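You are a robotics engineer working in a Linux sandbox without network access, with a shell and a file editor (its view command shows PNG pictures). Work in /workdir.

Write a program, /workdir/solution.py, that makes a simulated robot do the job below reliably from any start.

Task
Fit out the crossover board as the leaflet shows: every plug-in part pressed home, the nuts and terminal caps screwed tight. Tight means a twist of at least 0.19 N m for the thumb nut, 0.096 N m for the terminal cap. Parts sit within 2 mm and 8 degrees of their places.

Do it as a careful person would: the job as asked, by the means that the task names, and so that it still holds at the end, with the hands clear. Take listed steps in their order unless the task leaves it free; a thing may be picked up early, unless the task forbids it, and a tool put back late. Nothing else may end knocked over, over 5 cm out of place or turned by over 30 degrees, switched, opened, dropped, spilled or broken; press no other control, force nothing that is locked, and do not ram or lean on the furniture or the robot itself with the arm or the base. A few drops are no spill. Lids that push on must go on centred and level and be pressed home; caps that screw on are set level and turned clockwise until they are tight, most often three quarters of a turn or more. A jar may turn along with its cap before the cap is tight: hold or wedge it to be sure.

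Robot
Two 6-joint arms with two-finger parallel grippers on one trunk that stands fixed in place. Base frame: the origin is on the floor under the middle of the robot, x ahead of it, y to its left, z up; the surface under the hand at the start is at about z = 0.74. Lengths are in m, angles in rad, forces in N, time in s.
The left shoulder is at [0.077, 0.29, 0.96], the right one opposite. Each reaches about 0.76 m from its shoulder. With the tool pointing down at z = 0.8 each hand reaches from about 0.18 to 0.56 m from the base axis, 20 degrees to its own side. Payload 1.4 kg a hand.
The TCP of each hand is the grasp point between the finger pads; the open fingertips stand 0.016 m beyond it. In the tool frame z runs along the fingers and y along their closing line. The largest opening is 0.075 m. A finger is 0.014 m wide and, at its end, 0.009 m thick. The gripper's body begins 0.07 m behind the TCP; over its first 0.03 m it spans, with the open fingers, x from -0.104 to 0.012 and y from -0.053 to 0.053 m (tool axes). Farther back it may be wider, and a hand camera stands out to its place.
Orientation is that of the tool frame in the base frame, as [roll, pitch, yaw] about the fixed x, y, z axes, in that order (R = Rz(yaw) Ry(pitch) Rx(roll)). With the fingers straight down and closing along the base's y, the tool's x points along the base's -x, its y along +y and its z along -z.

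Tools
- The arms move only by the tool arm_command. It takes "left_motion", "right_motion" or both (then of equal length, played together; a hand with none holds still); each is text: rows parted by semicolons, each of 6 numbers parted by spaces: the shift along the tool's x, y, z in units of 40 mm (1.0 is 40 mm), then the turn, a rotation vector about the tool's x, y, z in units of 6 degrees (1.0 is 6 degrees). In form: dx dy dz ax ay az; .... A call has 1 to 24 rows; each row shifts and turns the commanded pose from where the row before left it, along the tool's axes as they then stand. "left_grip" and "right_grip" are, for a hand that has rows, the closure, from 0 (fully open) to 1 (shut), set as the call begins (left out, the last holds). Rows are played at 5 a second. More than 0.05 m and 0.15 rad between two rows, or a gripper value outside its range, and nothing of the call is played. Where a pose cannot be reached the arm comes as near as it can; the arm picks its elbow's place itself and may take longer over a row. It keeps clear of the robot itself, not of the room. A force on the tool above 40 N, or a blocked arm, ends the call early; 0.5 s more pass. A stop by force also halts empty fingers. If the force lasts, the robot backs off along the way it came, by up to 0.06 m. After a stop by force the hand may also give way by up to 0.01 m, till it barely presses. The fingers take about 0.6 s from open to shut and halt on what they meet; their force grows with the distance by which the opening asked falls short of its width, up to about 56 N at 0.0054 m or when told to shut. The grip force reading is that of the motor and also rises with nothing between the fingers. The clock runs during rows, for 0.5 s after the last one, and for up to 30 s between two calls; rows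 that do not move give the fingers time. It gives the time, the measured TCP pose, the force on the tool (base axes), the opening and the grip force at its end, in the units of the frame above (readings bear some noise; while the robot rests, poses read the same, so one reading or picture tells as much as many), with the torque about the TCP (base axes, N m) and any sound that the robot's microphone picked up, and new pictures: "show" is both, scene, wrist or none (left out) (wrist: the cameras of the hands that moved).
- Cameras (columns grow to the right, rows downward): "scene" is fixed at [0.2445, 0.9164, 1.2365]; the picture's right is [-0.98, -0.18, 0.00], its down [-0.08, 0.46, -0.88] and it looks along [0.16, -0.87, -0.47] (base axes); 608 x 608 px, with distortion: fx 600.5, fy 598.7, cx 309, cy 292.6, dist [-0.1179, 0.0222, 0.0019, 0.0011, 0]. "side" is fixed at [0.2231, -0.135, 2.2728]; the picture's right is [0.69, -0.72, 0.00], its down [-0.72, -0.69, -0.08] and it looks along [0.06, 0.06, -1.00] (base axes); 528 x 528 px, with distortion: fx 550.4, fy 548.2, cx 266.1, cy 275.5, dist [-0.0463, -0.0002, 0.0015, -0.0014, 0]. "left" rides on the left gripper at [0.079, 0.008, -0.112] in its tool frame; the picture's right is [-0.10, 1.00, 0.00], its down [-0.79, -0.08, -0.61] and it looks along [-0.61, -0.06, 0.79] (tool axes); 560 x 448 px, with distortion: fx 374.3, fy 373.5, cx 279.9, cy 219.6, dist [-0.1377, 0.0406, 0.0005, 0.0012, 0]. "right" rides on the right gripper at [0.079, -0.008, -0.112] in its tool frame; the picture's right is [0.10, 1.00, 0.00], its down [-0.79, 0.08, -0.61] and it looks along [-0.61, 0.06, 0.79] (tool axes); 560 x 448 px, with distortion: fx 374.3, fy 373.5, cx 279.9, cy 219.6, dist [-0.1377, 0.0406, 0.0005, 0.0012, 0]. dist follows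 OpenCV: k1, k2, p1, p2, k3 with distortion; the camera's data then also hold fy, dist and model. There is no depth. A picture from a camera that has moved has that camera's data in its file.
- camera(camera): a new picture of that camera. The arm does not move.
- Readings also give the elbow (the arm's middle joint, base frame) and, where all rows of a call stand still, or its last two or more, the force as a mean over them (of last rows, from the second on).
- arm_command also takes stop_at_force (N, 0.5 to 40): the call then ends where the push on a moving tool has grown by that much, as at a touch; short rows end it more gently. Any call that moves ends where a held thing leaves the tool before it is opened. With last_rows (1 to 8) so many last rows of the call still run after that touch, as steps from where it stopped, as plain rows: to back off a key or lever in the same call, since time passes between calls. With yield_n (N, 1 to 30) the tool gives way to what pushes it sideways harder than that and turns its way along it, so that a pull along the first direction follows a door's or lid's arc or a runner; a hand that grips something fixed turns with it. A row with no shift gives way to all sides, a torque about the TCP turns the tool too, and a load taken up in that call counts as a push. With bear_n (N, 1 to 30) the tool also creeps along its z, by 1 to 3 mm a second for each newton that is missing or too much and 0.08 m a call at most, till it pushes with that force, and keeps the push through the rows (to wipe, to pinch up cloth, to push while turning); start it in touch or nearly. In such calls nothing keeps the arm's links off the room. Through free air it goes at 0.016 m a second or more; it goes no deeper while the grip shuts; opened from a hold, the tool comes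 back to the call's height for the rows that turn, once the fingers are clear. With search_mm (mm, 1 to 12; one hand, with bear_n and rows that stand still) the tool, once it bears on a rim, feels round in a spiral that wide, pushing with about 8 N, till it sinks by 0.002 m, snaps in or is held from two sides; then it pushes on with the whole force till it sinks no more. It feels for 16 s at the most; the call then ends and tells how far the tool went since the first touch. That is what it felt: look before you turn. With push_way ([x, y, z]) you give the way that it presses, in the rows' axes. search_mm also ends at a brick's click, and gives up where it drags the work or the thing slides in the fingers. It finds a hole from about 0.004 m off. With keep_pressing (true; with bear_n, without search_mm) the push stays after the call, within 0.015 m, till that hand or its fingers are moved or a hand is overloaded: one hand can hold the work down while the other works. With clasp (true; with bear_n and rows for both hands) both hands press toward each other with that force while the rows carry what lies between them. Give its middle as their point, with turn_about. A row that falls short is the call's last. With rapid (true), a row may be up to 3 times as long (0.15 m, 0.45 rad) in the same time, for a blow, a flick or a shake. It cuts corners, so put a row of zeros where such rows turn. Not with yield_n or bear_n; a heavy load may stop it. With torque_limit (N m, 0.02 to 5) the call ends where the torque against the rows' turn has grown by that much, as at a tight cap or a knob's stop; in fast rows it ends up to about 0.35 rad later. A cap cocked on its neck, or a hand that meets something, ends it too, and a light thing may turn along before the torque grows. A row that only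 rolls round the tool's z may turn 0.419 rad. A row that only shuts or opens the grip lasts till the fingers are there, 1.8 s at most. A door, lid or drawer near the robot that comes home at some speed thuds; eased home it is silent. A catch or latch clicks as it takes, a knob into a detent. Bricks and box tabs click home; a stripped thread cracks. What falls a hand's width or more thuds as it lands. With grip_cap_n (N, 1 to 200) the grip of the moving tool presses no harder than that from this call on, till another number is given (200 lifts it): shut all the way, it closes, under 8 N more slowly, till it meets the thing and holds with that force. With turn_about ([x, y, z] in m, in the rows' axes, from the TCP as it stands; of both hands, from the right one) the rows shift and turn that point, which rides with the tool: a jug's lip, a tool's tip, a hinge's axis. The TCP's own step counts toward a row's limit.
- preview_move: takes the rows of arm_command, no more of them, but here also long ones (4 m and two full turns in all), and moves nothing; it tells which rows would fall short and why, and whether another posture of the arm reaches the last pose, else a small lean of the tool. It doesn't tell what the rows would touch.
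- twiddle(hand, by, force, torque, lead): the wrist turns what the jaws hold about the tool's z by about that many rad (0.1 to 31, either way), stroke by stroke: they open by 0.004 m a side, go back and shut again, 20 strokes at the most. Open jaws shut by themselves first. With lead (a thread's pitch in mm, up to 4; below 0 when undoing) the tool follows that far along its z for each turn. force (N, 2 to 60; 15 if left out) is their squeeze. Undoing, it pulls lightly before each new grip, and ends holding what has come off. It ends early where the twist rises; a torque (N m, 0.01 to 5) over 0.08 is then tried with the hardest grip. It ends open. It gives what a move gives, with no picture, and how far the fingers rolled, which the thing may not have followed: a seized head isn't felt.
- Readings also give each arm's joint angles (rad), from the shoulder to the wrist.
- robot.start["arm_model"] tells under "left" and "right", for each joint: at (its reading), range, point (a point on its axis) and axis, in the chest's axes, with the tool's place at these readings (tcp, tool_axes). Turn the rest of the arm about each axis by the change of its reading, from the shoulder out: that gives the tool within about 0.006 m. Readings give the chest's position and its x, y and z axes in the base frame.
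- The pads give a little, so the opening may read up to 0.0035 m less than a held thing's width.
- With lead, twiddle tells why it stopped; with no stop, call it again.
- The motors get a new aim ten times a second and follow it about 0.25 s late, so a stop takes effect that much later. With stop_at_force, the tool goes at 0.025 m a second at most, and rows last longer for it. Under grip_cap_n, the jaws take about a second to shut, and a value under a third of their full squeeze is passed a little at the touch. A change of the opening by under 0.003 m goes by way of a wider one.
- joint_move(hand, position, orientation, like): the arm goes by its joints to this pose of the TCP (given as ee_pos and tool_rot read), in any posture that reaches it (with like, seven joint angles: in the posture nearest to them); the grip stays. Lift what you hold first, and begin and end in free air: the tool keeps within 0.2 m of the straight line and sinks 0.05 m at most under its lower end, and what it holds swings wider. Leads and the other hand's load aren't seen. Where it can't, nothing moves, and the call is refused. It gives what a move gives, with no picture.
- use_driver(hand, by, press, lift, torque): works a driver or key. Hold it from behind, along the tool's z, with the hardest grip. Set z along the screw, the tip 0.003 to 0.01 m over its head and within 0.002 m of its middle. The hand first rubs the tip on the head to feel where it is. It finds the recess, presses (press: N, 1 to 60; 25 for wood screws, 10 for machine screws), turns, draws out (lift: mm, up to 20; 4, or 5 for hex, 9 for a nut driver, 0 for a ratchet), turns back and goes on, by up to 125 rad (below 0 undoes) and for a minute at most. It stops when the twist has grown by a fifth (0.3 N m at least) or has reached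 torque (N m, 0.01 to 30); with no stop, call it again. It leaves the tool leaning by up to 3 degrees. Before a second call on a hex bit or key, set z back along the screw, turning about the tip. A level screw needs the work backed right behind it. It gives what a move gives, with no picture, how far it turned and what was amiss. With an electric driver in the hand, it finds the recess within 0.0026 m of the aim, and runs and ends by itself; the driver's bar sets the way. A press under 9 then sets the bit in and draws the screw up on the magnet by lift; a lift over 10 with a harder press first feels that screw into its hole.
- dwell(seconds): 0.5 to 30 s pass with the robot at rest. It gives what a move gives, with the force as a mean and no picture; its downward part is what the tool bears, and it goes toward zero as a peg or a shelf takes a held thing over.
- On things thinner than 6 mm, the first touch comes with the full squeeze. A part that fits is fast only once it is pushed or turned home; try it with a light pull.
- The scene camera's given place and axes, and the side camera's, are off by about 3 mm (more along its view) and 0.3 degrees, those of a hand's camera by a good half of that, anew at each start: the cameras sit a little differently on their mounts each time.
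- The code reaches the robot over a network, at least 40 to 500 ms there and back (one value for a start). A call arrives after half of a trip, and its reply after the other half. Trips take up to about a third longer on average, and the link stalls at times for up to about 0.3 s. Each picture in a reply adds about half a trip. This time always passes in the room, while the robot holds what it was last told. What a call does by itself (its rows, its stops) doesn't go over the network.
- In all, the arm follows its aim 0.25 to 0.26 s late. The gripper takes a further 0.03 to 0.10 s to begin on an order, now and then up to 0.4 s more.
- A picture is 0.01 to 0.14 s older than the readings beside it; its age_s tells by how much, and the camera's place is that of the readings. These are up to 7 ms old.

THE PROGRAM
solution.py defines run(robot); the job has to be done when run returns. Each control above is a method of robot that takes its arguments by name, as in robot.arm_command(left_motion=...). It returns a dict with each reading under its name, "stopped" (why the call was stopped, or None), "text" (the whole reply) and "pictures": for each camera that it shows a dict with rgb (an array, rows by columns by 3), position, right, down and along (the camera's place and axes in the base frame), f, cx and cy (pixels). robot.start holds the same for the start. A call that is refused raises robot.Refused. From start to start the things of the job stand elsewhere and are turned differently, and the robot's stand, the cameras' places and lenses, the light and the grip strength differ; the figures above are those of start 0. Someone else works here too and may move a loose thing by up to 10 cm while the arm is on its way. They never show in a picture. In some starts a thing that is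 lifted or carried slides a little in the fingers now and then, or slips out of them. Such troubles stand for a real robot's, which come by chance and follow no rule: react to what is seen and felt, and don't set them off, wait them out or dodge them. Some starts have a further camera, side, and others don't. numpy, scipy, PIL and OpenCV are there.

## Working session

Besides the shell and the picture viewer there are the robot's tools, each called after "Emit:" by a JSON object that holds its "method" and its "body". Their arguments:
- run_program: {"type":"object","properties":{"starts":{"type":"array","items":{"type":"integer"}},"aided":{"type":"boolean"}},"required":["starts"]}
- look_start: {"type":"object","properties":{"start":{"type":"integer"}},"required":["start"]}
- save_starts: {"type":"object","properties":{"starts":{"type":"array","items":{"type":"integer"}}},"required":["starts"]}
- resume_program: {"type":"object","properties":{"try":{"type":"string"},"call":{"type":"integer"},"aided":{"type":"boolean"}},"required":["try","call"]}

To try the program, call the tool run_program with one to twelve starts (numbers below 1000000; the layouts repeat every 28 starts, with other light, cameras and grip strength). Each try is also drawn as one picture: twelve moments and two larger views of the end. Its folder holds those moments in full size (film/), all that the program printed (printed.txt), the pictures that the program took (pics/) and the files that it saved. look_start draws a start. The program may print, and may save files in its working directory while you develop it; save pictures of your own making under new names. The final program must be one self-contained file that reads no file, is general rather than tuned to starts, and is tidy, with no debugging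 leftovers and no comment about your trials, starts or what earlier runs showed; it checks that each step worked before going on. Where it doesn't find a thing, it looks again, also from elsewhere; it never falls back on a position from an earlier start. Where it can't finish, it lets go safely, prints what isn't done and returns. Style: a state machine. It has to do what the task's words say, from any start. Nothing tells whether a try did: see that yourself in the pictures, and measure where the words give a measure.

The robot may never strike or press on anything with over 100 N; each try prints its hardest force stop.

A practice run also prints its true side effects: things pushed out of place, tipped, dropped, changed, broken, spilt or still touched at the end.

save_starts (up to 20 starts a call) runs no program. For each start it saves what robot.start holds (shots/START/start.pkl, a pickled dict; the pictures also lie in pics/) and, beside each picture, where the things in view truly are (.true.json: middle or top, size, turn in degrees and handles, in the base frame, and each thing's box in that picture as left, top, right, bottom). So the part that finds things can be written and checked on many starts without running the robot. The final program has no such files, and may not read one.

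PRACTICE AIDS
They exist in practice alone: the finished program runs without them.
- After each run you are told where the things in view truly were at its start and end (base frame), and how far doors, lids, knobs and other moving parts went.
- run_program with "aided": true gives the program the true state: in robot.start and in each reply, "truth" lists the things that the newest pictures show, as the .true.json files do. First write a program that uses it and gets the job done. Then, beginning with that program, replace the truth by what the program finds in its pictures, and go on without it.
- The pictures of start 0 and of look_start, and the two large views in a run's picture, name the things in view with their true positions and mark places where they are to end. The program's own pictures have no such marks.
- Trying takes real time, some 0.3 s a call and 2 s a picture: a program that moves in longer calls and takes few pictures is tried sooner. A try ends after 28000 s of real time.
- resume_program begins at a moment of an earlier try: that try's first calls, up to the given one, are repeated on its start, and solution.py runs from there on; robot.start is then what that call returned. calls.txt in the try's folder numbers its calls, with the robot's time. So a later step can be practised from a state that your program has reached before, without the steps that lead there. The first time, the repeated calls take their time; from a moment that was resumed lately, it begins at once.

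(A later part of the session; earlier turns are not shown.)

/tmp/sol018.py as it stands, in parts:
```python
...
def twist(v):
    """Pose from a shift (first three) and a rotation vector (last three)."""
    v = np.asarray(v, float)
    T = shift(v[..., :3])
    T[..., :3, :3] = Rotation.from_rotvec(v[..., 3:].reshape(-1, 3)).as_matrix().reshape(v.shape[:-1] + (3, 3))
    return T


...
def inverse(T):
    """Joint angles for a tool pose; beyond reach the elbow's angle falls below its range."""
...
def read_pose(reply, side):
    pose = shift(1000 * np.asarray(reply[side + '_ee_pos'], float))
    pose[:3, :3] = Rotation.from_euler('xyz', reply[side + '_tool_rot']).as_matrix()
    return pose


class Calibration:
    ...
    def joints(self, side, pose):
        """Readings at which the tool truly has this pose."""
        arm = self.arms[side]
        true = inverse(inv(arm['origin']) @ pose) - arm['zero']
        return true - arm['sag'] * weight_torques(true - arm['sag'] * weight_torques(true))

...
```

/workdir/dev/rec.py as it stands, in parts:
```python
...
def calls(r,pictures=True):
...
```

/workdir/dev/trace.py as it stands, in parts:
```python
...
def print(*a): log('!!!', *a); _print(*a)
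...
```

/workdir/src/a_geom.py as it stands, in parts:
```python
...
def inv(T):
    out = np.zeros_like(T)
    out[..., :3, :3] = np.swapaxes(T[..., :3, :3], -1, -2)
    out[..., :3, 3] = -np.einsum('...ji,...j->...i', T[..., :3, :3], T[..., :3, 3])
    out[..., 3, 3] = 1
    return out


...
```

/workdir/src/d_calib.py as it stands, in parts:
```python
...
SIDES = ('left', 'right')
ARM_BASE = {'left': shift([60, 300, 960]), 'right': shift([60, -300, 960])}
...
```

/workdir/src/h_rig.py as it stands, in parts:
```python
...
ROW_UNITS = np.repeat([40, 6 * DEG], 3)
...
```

Emit:
{"method": "run_program", "body": {"starts": [9,26,14,23,2,3]}}

```text
start 9: the program ran to its end; ended at 2555 s after 1045 calls; force stops 0; side effects: none; picture: runs/024_start9/film.png
truly, at the start (base frame, m): large coil middle [0.412, -0.185, 0.753], turned -46.0 degrees; medium coil middle [0.324, -0.223, 0.751], turned 78.0 degrees; small coil middle [0.534, -0.208, 0.749], turned 29.0 degrees; film capacitor middle [0.23, 0.318, 0.748], turned -59.0 degrees; box capacitor middle [0.484, 0.3, 0.746], turned 160.0 degrees; film capacitor middle [0.256, 0.363, 0.748], turned -13.0 degrees; can capacitor middle [0.334, 0.294, 0.751], turned -23.0 degrees; cement resistor middle [0.539, 0.185, 0.746], turned -167.0 degrees; power resistor middle [0.514, 0.426, 0.746], turned -131.0 degrees; cement resistor middle [0.243, 0.241, 0.746], turned 95.0 degrees; tweeter fuse middle [0.429, 0.322, 0.745], turned -121.0 degrees; link plug middle [0.464, 0.597, 0.746], turned -73.0 degrees; load plug middle [0.215, 0.037, 0.749], turned 130.0 degrees; thumb nut middle [0.313, -0.104, 0.746], turned -146.0 degrees; thumb nut middle [0.298, -0.4, 0.746], turned 172.0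 degrees; thumb nut middle [0.518, 0.113, 0.746], turned 165.0 degrees
truly, at the end (base frame, m): large coil middle [0.406, 0.175, 0.769], turned 37.0 degrees; medium coil middle [0.404, 0.09, 0.767], turned 137.0 degrees; small coil middle [0.405, 0.016, 0.765], turned 67.0 degrees; film capacitor middle [0.34, 0.085, 0.774], turned 90.0 degrees; box capacitor middle [0.34, 0.135, 0.771], turned -90.0 degrees; film capacitor middle [0.34, 0.185, 0.774], turned -90.0 degrees; can capacitor middle [0.34, 0.034, 0.778], turned -90.0 degrees; cement resistor middle [0.288, 0.085, 0.774], turned -90.0 degrees; power resistor middle [0.288, 0.134, 0.776], turned 90.0 degrees; cement resistor middle [0.288, 0.185, 0.774], turned -90.0 degrees; tweeter fuse middle [0.288, 0.03, 0.771], turned -90.0 degrees; link plug middle [0.34, -0.008, 0.772], turned 90.0 degrees; load plug middle [0.288, -0.035, 0.772], turned 90.0 degrees; thumb nut middle [0.405, 0.015, 0.78], turned -30.0 degrees; thumb nut middle [0.405, 0.09, 0.784], turned -63.0 degrees; thumb nut middle [0.405, 0.175, 0.788], turned -40.0 degrees
PICK: the fingers have met something
PICK: the fingers have met something
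TIGHTEN: the fingers have met something
DECIDE: the hands cannot meet
PICK: the fingers have met something
DECIDE: the fingers have missed the cement resistor
DECIDE: the fingers have missed the cement resistor
DECIDE: the hands cannot meet
PICK: the fingers have met something
DECIDE: the hands cannot meet
EXAMINE: the cement resistor cannot be held up to a camera
DECIDE: the hands cannot meet
DECIDE: the hands cannot meet
DECIDE: the hands cannot meet
FIT: the cement resistor does not go in

start 26: the program ran to its end; ended at 2515 s after 1019 calls; force stops 0; side effects: none; picture: runs/024_start26/film.png
truly, at the start (base frame, m): large coil middle [0.29, -0.313, 0.753], turned 80.0 degrees; medium coil middle [0.304, -0.501, 0.751], turned -96.0 degrees; small coil middle [0.385, -0.378, 0.749], turned -74.0 degrees; film capacitor middle [0.421, 0.492, 0.748], turned -7.0 degrees; box capacitor middle [0.483, 0.157, 0.746], turned 165.0 degrees; film capacitor middle [0.257, 0.514, 0.748], turned -172.0 degrees; can capacitor middle [0.358, 0.174, 0.751], turned -34.0 degrees; cement resistor middle [0.479, 0.307, 0.746], turned -4.0 degrees; power resistor middle [0.242, 0.172, 0.746], turned 53.0 degrees; cement resistor middle [0.232, 0.26, 0.746], turned 82.0 degrees; tweeter fuse middle [0.475, 0.208, 0.745], turned 86.0 degrees; link plug middle [0.429, 0.294, 0.746], turned -42.0 degrees; load plug middle [0.248, 0.338, 0.749], turned -135.0 degrees; thumb nut middle [0.321, -0.382, 0.746], turned -103.0 degrees; thumb nut middle [0.47, -0.136, 0.746], turned 173.0 degrees; thumb nut middle [0.451, -0.44, 0.746], turned -58.0 degrees
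truly, at the end (base frame, m): large coil middle [0.405, 0.076, 0.769], turned -60.0 degrees; medium coil middle [0.405, -0.011, 0.767], turned -40.0 degrees; small coil middle [0.405, -0.085, 0.765], turned -95.0 degrees; film capacitor middle [0.34, 0.085, 0.774], turned -90.0 degrees; box capacitor middle [0.34, 0.035, 0.771], turned 90.0 degrees; film capacitor middle [0.34, -0.015, 0.774], turned 90.0 degrees; can capacitor middle [0.341, -0.067, 0.778], turned -90.0 degrees; cement resistor middle [0.288, 0.085, 0.774], turned 90.0 degrees; power resistor middle [0.288, 0.035, 0.776], turned 90.0 degrees; cement resistor middle [0.288, -0.015, 0.774], turned -90.0 degrees; tweeter fuse middle [0.288, -0.071, 0.771], turned -90.0 degrees; link plug middle [0.34, -0.108, 0.772], turned 90.0 degrees; load plug middle [0.288, -0.135, 0.772], turned -90.0 degrees; thumb nut middle [0.405, 0.075, 0.788], turned -9.0 degrees; thumb nut middle [0.405, -0.085, 0.78], turned -108.0 degrees; thumb nut middle [0.405, -0.01, 0.784], turned 140.0 degrees
PICK: the fingers have met something
TIGHTEN: the black terminal cap does not sit as it should
FIT: the can capacitor does not go in
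FIT: the can capacitor does not go in
FIT: the can capacitor does not go in
FIT: a move was refused: row 3 steps farther than a row can; nothing moved
DECIDE: the fingers have met something
DECIDE: the hands cannot meet
PICK: the fingers have met something
PICK: the fingers have met something
PICK: the fingers have met something
DECIDE: the hands cannot meet

start 14: the program ran to its end; ended at 2141 s after 855 calls; force stops 0; side effects: none; picture: runs/024_start14/film.png
truly, at the start (base frame, m): large coil middle [0.336, -0.48, 0.753], turned -47.0 degrees; medium coil middle [0.424, -0.32, 0.751], turned -133.0 degrees; small coil middle [0.32, -0.183, 0.749], turned 164.0 degrees; film capacitor middle [0.44, 0.318, 0.748], turned -160.0 degrees; box capacitor middle [0.219, -0.02, 0.746], turned 52.0 degrees; film capacitor middle [0.252, 0.41, 0.748], turned 73.0 degrees; can capacitor middle [0.525, 0.297, 0.751], turned 124.0 degrees; cement resistor middle [0.442, 0.425, 0.746], turned -11.0 degrees; power resistor middle [0.23, 0.36, 0.746], turned -175.0 degrees; cement resistor middle [0.271, 0.495, 0.746], turned -153.0 degrees; tweeter fuse middle [0.459, 0.207, 0.745], turned -119.0 degrees; link plug middle [0.512, 0.044, 0.746], turned -171.0 degrees; load plug middle [0.25, 0.272, 0.749], turned -44.0 degrees; thumb nut middle [0.396, -0.241, 0.746], turned -5.0 degrees; thumb nut middle [0.287, -0.312, 0.746], turned 84.0 degrees; thumb nut middle [0.233, -0.094, 0.746], turned -32.0 degrees
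truly, at the end (base frame, m): large coil middle [0.405, 0.124, 0.769], turned -152.0 degrees; medium coil middle [0.405, 0.04, 0.767], turned 84.0 degrees; small coil middle [0.406, -0.035, 0.765], turned -57.0 degrees; film capacitor middle [0.34, 0.134, 0.774], turned -90.0 degrees; box capacitor middle [0.34, 0.085, 0.771], turned 90.0 degrees; film capacitor middle [0.34, 0.034, 0.774], turned 90.0 degrees; can capacitor middle [0.34, -0.016, 0.778], turned 90.0 degrees; cement resistor middle [0.288, 0.133, 0.776], turned -90.0 degrees; power resistor middle [0.288, 0.085, 0.776], turned 90.0 degrees; cement resistor middle [0.288, 0.035, 0.774], turned -90.0 degrees; tweeter fuse middle [0.288, -0.021, 0.771], turned -90.0 degrees; link plug middle [0.34, -0.057, 0.772], turned -90.0 degrees; load plug middle [0.288, -0.085, 0.772], turned -90.0 degrees; thumb nut middle [0.405, 0.04, 0.784], turned 169.0 degrees; thumb nut middle [0.405, 0.125, 0.788], turned -116.0 degrees; thumb nut middle [0.405, -0.035, 0.78], turned 54.0 degrees
FIT: the medium coil does not go down
FIT: the medium coil does not go down
PICK: the fingers have met something
FIT: a move was refused: row 3 steps farther than a row can; nothing moved
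FIT: a move was refused: row 1 steps farther than a row can; nothing moved
FIT: a move was refused: row 3 steps farther than a row can; nothing moved
FIT: a move was refused: row 3 steps farther than a row can; nothing moved
FIT: a move was refused: row 3 steps farther than a row can; nothing moved
DECIDE: the arms are in each other's way
DECIDE: the arms are in each other's way

start 23: the program ran to its end; ended at 2731 s after 1001 calls; force stops 0; side effects: none; picture: runs/024_start23/film.png
truly, at the start (base frame, m): large coil middle [0.463, -0.243, 0.753], turned -3.0 degrees; medium coil middle [0.355, -0.341, 0.751], turned -110.0 degrees; small coil middle [0.222, 0.164, 0.749], turned -2.0 degrees; film capacitor middle [0.445, 0.424, 0.748], turned 54.0 degrees; box capacitor middle [0.215, 0.045, 0.746], turned 170.0 degrees; film capacitor middle [0.289, 0.242, 0.752], turned 178.0 degrees; can capacitor middle [0.397, 0.534, 0.751], turned 29.0 degrees; cement resistor middle [0.249, 0.241, 0.746], turned -162.0 degrees; power resistor middle [0.359, 0.331, 0.746], turned 171.0 degrees; cement resistor middle [0.377, 0.579, 0.746], turned 32.0 degrees; tweeter fuse middle [0.245, 0.436, 0.745], turned -83.0 degrees; link plug middle [0.338, 0.408, 0.746], turned 28.0 degrees; load plug middle [0.256, 0.315, 0.749], turned 139.0 degrees; thumb nut middle [0.549, -0.293, 0.746], turned -156.0 degrees; thumb nut middle [0.255, -0.36, 0.746], turned -52.0 degrees; thumb nut middle [0.226, -0.281, 0.746], turned -119.0 degrees
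truly, at the end (base frame, m): large coil middle [0.405, 0.176, 0.769], turned 77.0 degrees; medium coil middle [0.405, 0.091, 0.767], turned -19.0 degrees; small coil middle [0.404, 0.015, 0.765], turned -143.0 degrees; film capacitor middle [0.34, 0.185, 0.774], turned -90.0 degrees; box capacitor middle [0.34, 0.135, 0.771], turned -90.0 degrees; film capacitor middle [0.34, 0.085, 0.774], turned -90.0 degrees; can capacitor middle [0.34, 0.035, 0.777], turned -90.0 degrees; cement resistor middle [0.288, 0.085, 0.774], turned -90.0 degrees; power resistor middle [0.288, 0.135, 0.776], turned 90.0 degrees; cement resistor middle [0.288, 0.185, 0.774], turned -90.0 degrees; tweeter fuse middle [0.288, 0.029, 0.772], turned -90.0 degrees; link plug middle [0.34, -0.009, 0.772], turned -90.0 degrees; load plug middle [0.288, -0.035, 0.772], turned 90.0 degrees; thumb nut middle [0.405, 0.09, 0.784], turned -75.0 degrees; thumb nut middle [0.405, 0.175, 0.788], turned 95.0 degrees; thumb nut middle [0.405, 0.015, 0.78], turned 30.0 degrees
TIGHTEN: the fingers have met something
TIGHTEN: the thumb nut is not on its stud
TIGHTEN: the fingers have met something
TIGHTEN: the fingers have met something
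TIGHTEN: the fingers have met something
DECIDE: the arms are in each other's way
DECIDE: the hands cannot meet
DECIDE: the hands cannot meet
EXAMINE: the arms are in each other's way
EXAMINE: the arms are in each other's way
EXAMINE: the can capacitor cannot be held up to a camera
FIT: the can capacitor does not go in

start 2: the program ran to its end; ended at 3289 s after 1425 calls; force stops 0; side effects: none; picture: runs/024_start2/film.png
truly, at the start (base frame, m): large coil middle [0.409, -0.268, 0.753], turned 164.0 degrees; medium coil middle [0.572, -0.288, 0.751], turned 22.0 degrees; small coil middle [0.502, -0.419, 0.749], turned -24.0 degrees; film capacitor middle [0.627, -0.078, 0.748], turned 13.0 degrees; box capacitor middle [0.395, 0.359, 0.746], turned 70.0 degrees; film capacitor middle [0.4, 0.501, 0.748], turned -164.0 degrees; can capacitor middle [0.608, 0.274, 0.751], turned -3.0 degrees; cement resistor middle [0.392, 0.298, 0.746], turned 131.0 degrees; power resistor middle [0.674, 0.361, 0.746], turned 142.0 degrees; cement resistor middle [0.499, 0.457, 0.746], turned 48.0 degrees; tweeter fuse middle [0.639, 0.185, 0.745], turned 25.0 degrees; link plug middle [0.501, 0.175, 0.746], turned 48.0 degrees; load plug middle [0.36, 0.121, 0.749], turned -84.0 degrees; thumb nut middle [0.456, -0.353, 0.746], turned -61.0 degrees; thumb nut middle [0.386, -0.506, 0.746], turned 79.0 degrees; thumb nut middle [0.577, -0.204, 0.746], turned 79.0 degrees
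truly, at the end (base frame, m): large coil middle [0.555, 0.076, 0.769], turned 153.0 degrees; medium coil middle [0.556, -0.01, 0.767], turned 84.0 degrees; small coil middle [0.554, -0.085, 0.765], turned 155.0 degrees; film capacitor middle [0.49, -0.015, 0.774], turned 90.0 degrees; box capacitor middle [0.49, 0.035, 0.771], turned -90.0 degrees; film capacitor middle [0.49, 0.085, 0.774], turned -90.0 degrees; can capacitor middle [0.49, -0.064, 0.777], turned -90.0 degrees; cement resistor middle [0.438, -0.015, 0.774], turned 90.0 degrees; power resistor middle [0.438, 0.035, 0.776], turned -90.0 degrees; cement resistor middle [0.438, 0.085, 0.774], turned -90.0 degrees; tweeter fuse middle [0.438, -0.07, 0.771], turned 90.0 degrees; link plug middle [0.49, -0.108, 0.772], turned 90.0 degrees; load plug middle [0.438, -0.135, 0.772], turned -90.0 degrees; thumb nut middle [0.555, -0.01, 0.784], turned -68.0 degrees; thumb nut middle [0.555, 0.075, 0.788], turned -148.0 degrees; thumb nut middle [0.555, -0.085, 0.78], turned 36.0 degrees
FIT: the large coil does not sit as it should
FIT: the small coil does not go down
FIT: the small coil does not go down
FIT: the small coil does not go down
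FIT: the small coil does not go down
TIGHTEN: the fingers have met something
TIGHTEN: the fingers have met something
PICK: the fingers have met something
TIGHTEN: the fingers have met something
TIGHTEN: the fingers have met something
TIGHTEN: the thumb nut is not on its stud
PICK: the film capacitor is not where it was
PICK: the film capacitor is not where it was
PICK: the film capacitor is not where it was
PICK: the fingers have met something
PICK: the fingers have met something
DECIDE: the fingers have met something
PICK: the fingers have met something
PICK: the fingers have met something
PICK: the fingers have met something
PICK: the fingers have met something
PICK: the fingers have met something
PICK: the fingers have met something
PICK: the fingers have met something
PICK: the fingers have met something
PICK: the fingers have met something
DECIDE: the fingers have met something
DECIDE: the hands cannot meet
PICK: the fingers have met something
PICK: the fingers have met something
PICK: the fingers have met something
DECIDE: the hands cannot meet
PICK: the fingers have met something
DECIDE: the arms are in each other's way
DECIDE: the arms are in each other's way
PICK: the fingers have met something
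PICK: the fingers have met something
PICK: the fingers have met something
PICK: a pose is out of reach
PICK: the fingers have met something
PICK: the fingers have met something
PICK: the fingers have met something

start 3: the program ran to its end; ended at 2242 s after 880 calls; force stops 0; side effects: none; picture: runs/024_start3/film.png
truly, at the start (base frame, m): large coil middle [0.64, -0.314, 0.753], turned 80.0 degrees; medium coil middle [0.544, -0.162, 0.751], turned 134.0 degrees; small coil middle [0.44, -0.32, 0.749], turned 53.0 degrees; film capacitor middle [0.513, 0.195, 0.748], turned -33.0 degrees; box capacitor middle [0.278, -0.05, 0.746], turned 92.0 degrees; film capacitor middle [0.341, 0.517, 0.748], turned 28.0 degrees; can capacitor middle [0.299, 0.28, 0.751], turned 27.0 degrees; cement resistor middle [0.591, 0.22, 0.746], turned -61.0 degrees; power resistor middle [0.557, 0.418, 0.746], turned 30.0 degrees; cement resistor middle [0.405, 0.17, 0.746], turned -21.0 degrees; tweeter fuse middle [0.295, 0.366, 0.745], turned -21.0 degrees; link plug middle [0.514, 0.318, 0.746], turned -35.0 degrees; load plug middle [0.273, 0.049, 0.749], turned -173.0 degrees; thumb nut middle [0.539, -0.014, 0.746], turned -122.0 degrees; thumb nut middle [0.446, -0.224, 0.746], turned 32.0 degrees; thumb nut middle [0.374, -0.271, 0.746], turned 76.0 degrees
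truly, at the end (base frame, m): large coil middle [0.455, 0.075, 0.769], turned 81.0 degrees; medium coil middle [0.456, -0.011, 0.767], turned 119.0 degrees; small coil middle [0.455, -0.086, 0.765], turned 68.0 degrees; film capacitor middle [0.39, -0.015, 0.774], turned -90.0 degrees; box capacitor middle [0.39, 0.035, 0.771], turned 90.0 degrees; film capacitor middle [0.39, 0.084, 0.774], turned 90.0 degrees; can capacitor middle [0.389, -0.064, 0.778], turned -90.0 degrees; cement resistor middle [0.338, -0.016, 0.774], turned 90.0 degrees; power resistor middle [0.338, 0.035, 0.776], turned -90.0 degrees; cement resistor middle [0.338, 0.085, 0.774], turned -90.0 degrees; tweeter fuse middle [0.338, -0.071, 0.771], turned -90.0 degrees; link plug middle [0.39, -0.109, 0.772], turned -90.0 degrees; load plug middle [0.338, -0.135, 0.772], turned -90.0 degrees; thumb nut middle [0.455, -0.085, 0.78], turned -37.0 degrees; thumb nut middle [0.455, -0.01, 0.784], turned 176.0 degrees; thumb nut middle [0.455, 0.075, 0.788], turned -170.0 degrees
FIT: the large coil does not go down
PICK: the fingers have met something
PICK: the fingers have met something
FIT: the can capacitor does not sit as it should
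PICK: the fingers have met something
PICK: the fingers have met something
PICK: the fingers have met something
PICK: the fingers have met something
DECIDE: the arms are in each other's way
DECIDE: the arms are in each other's way
DECIDE: the arms are in each other's way
DECIDE: the arms are in each other's way
```

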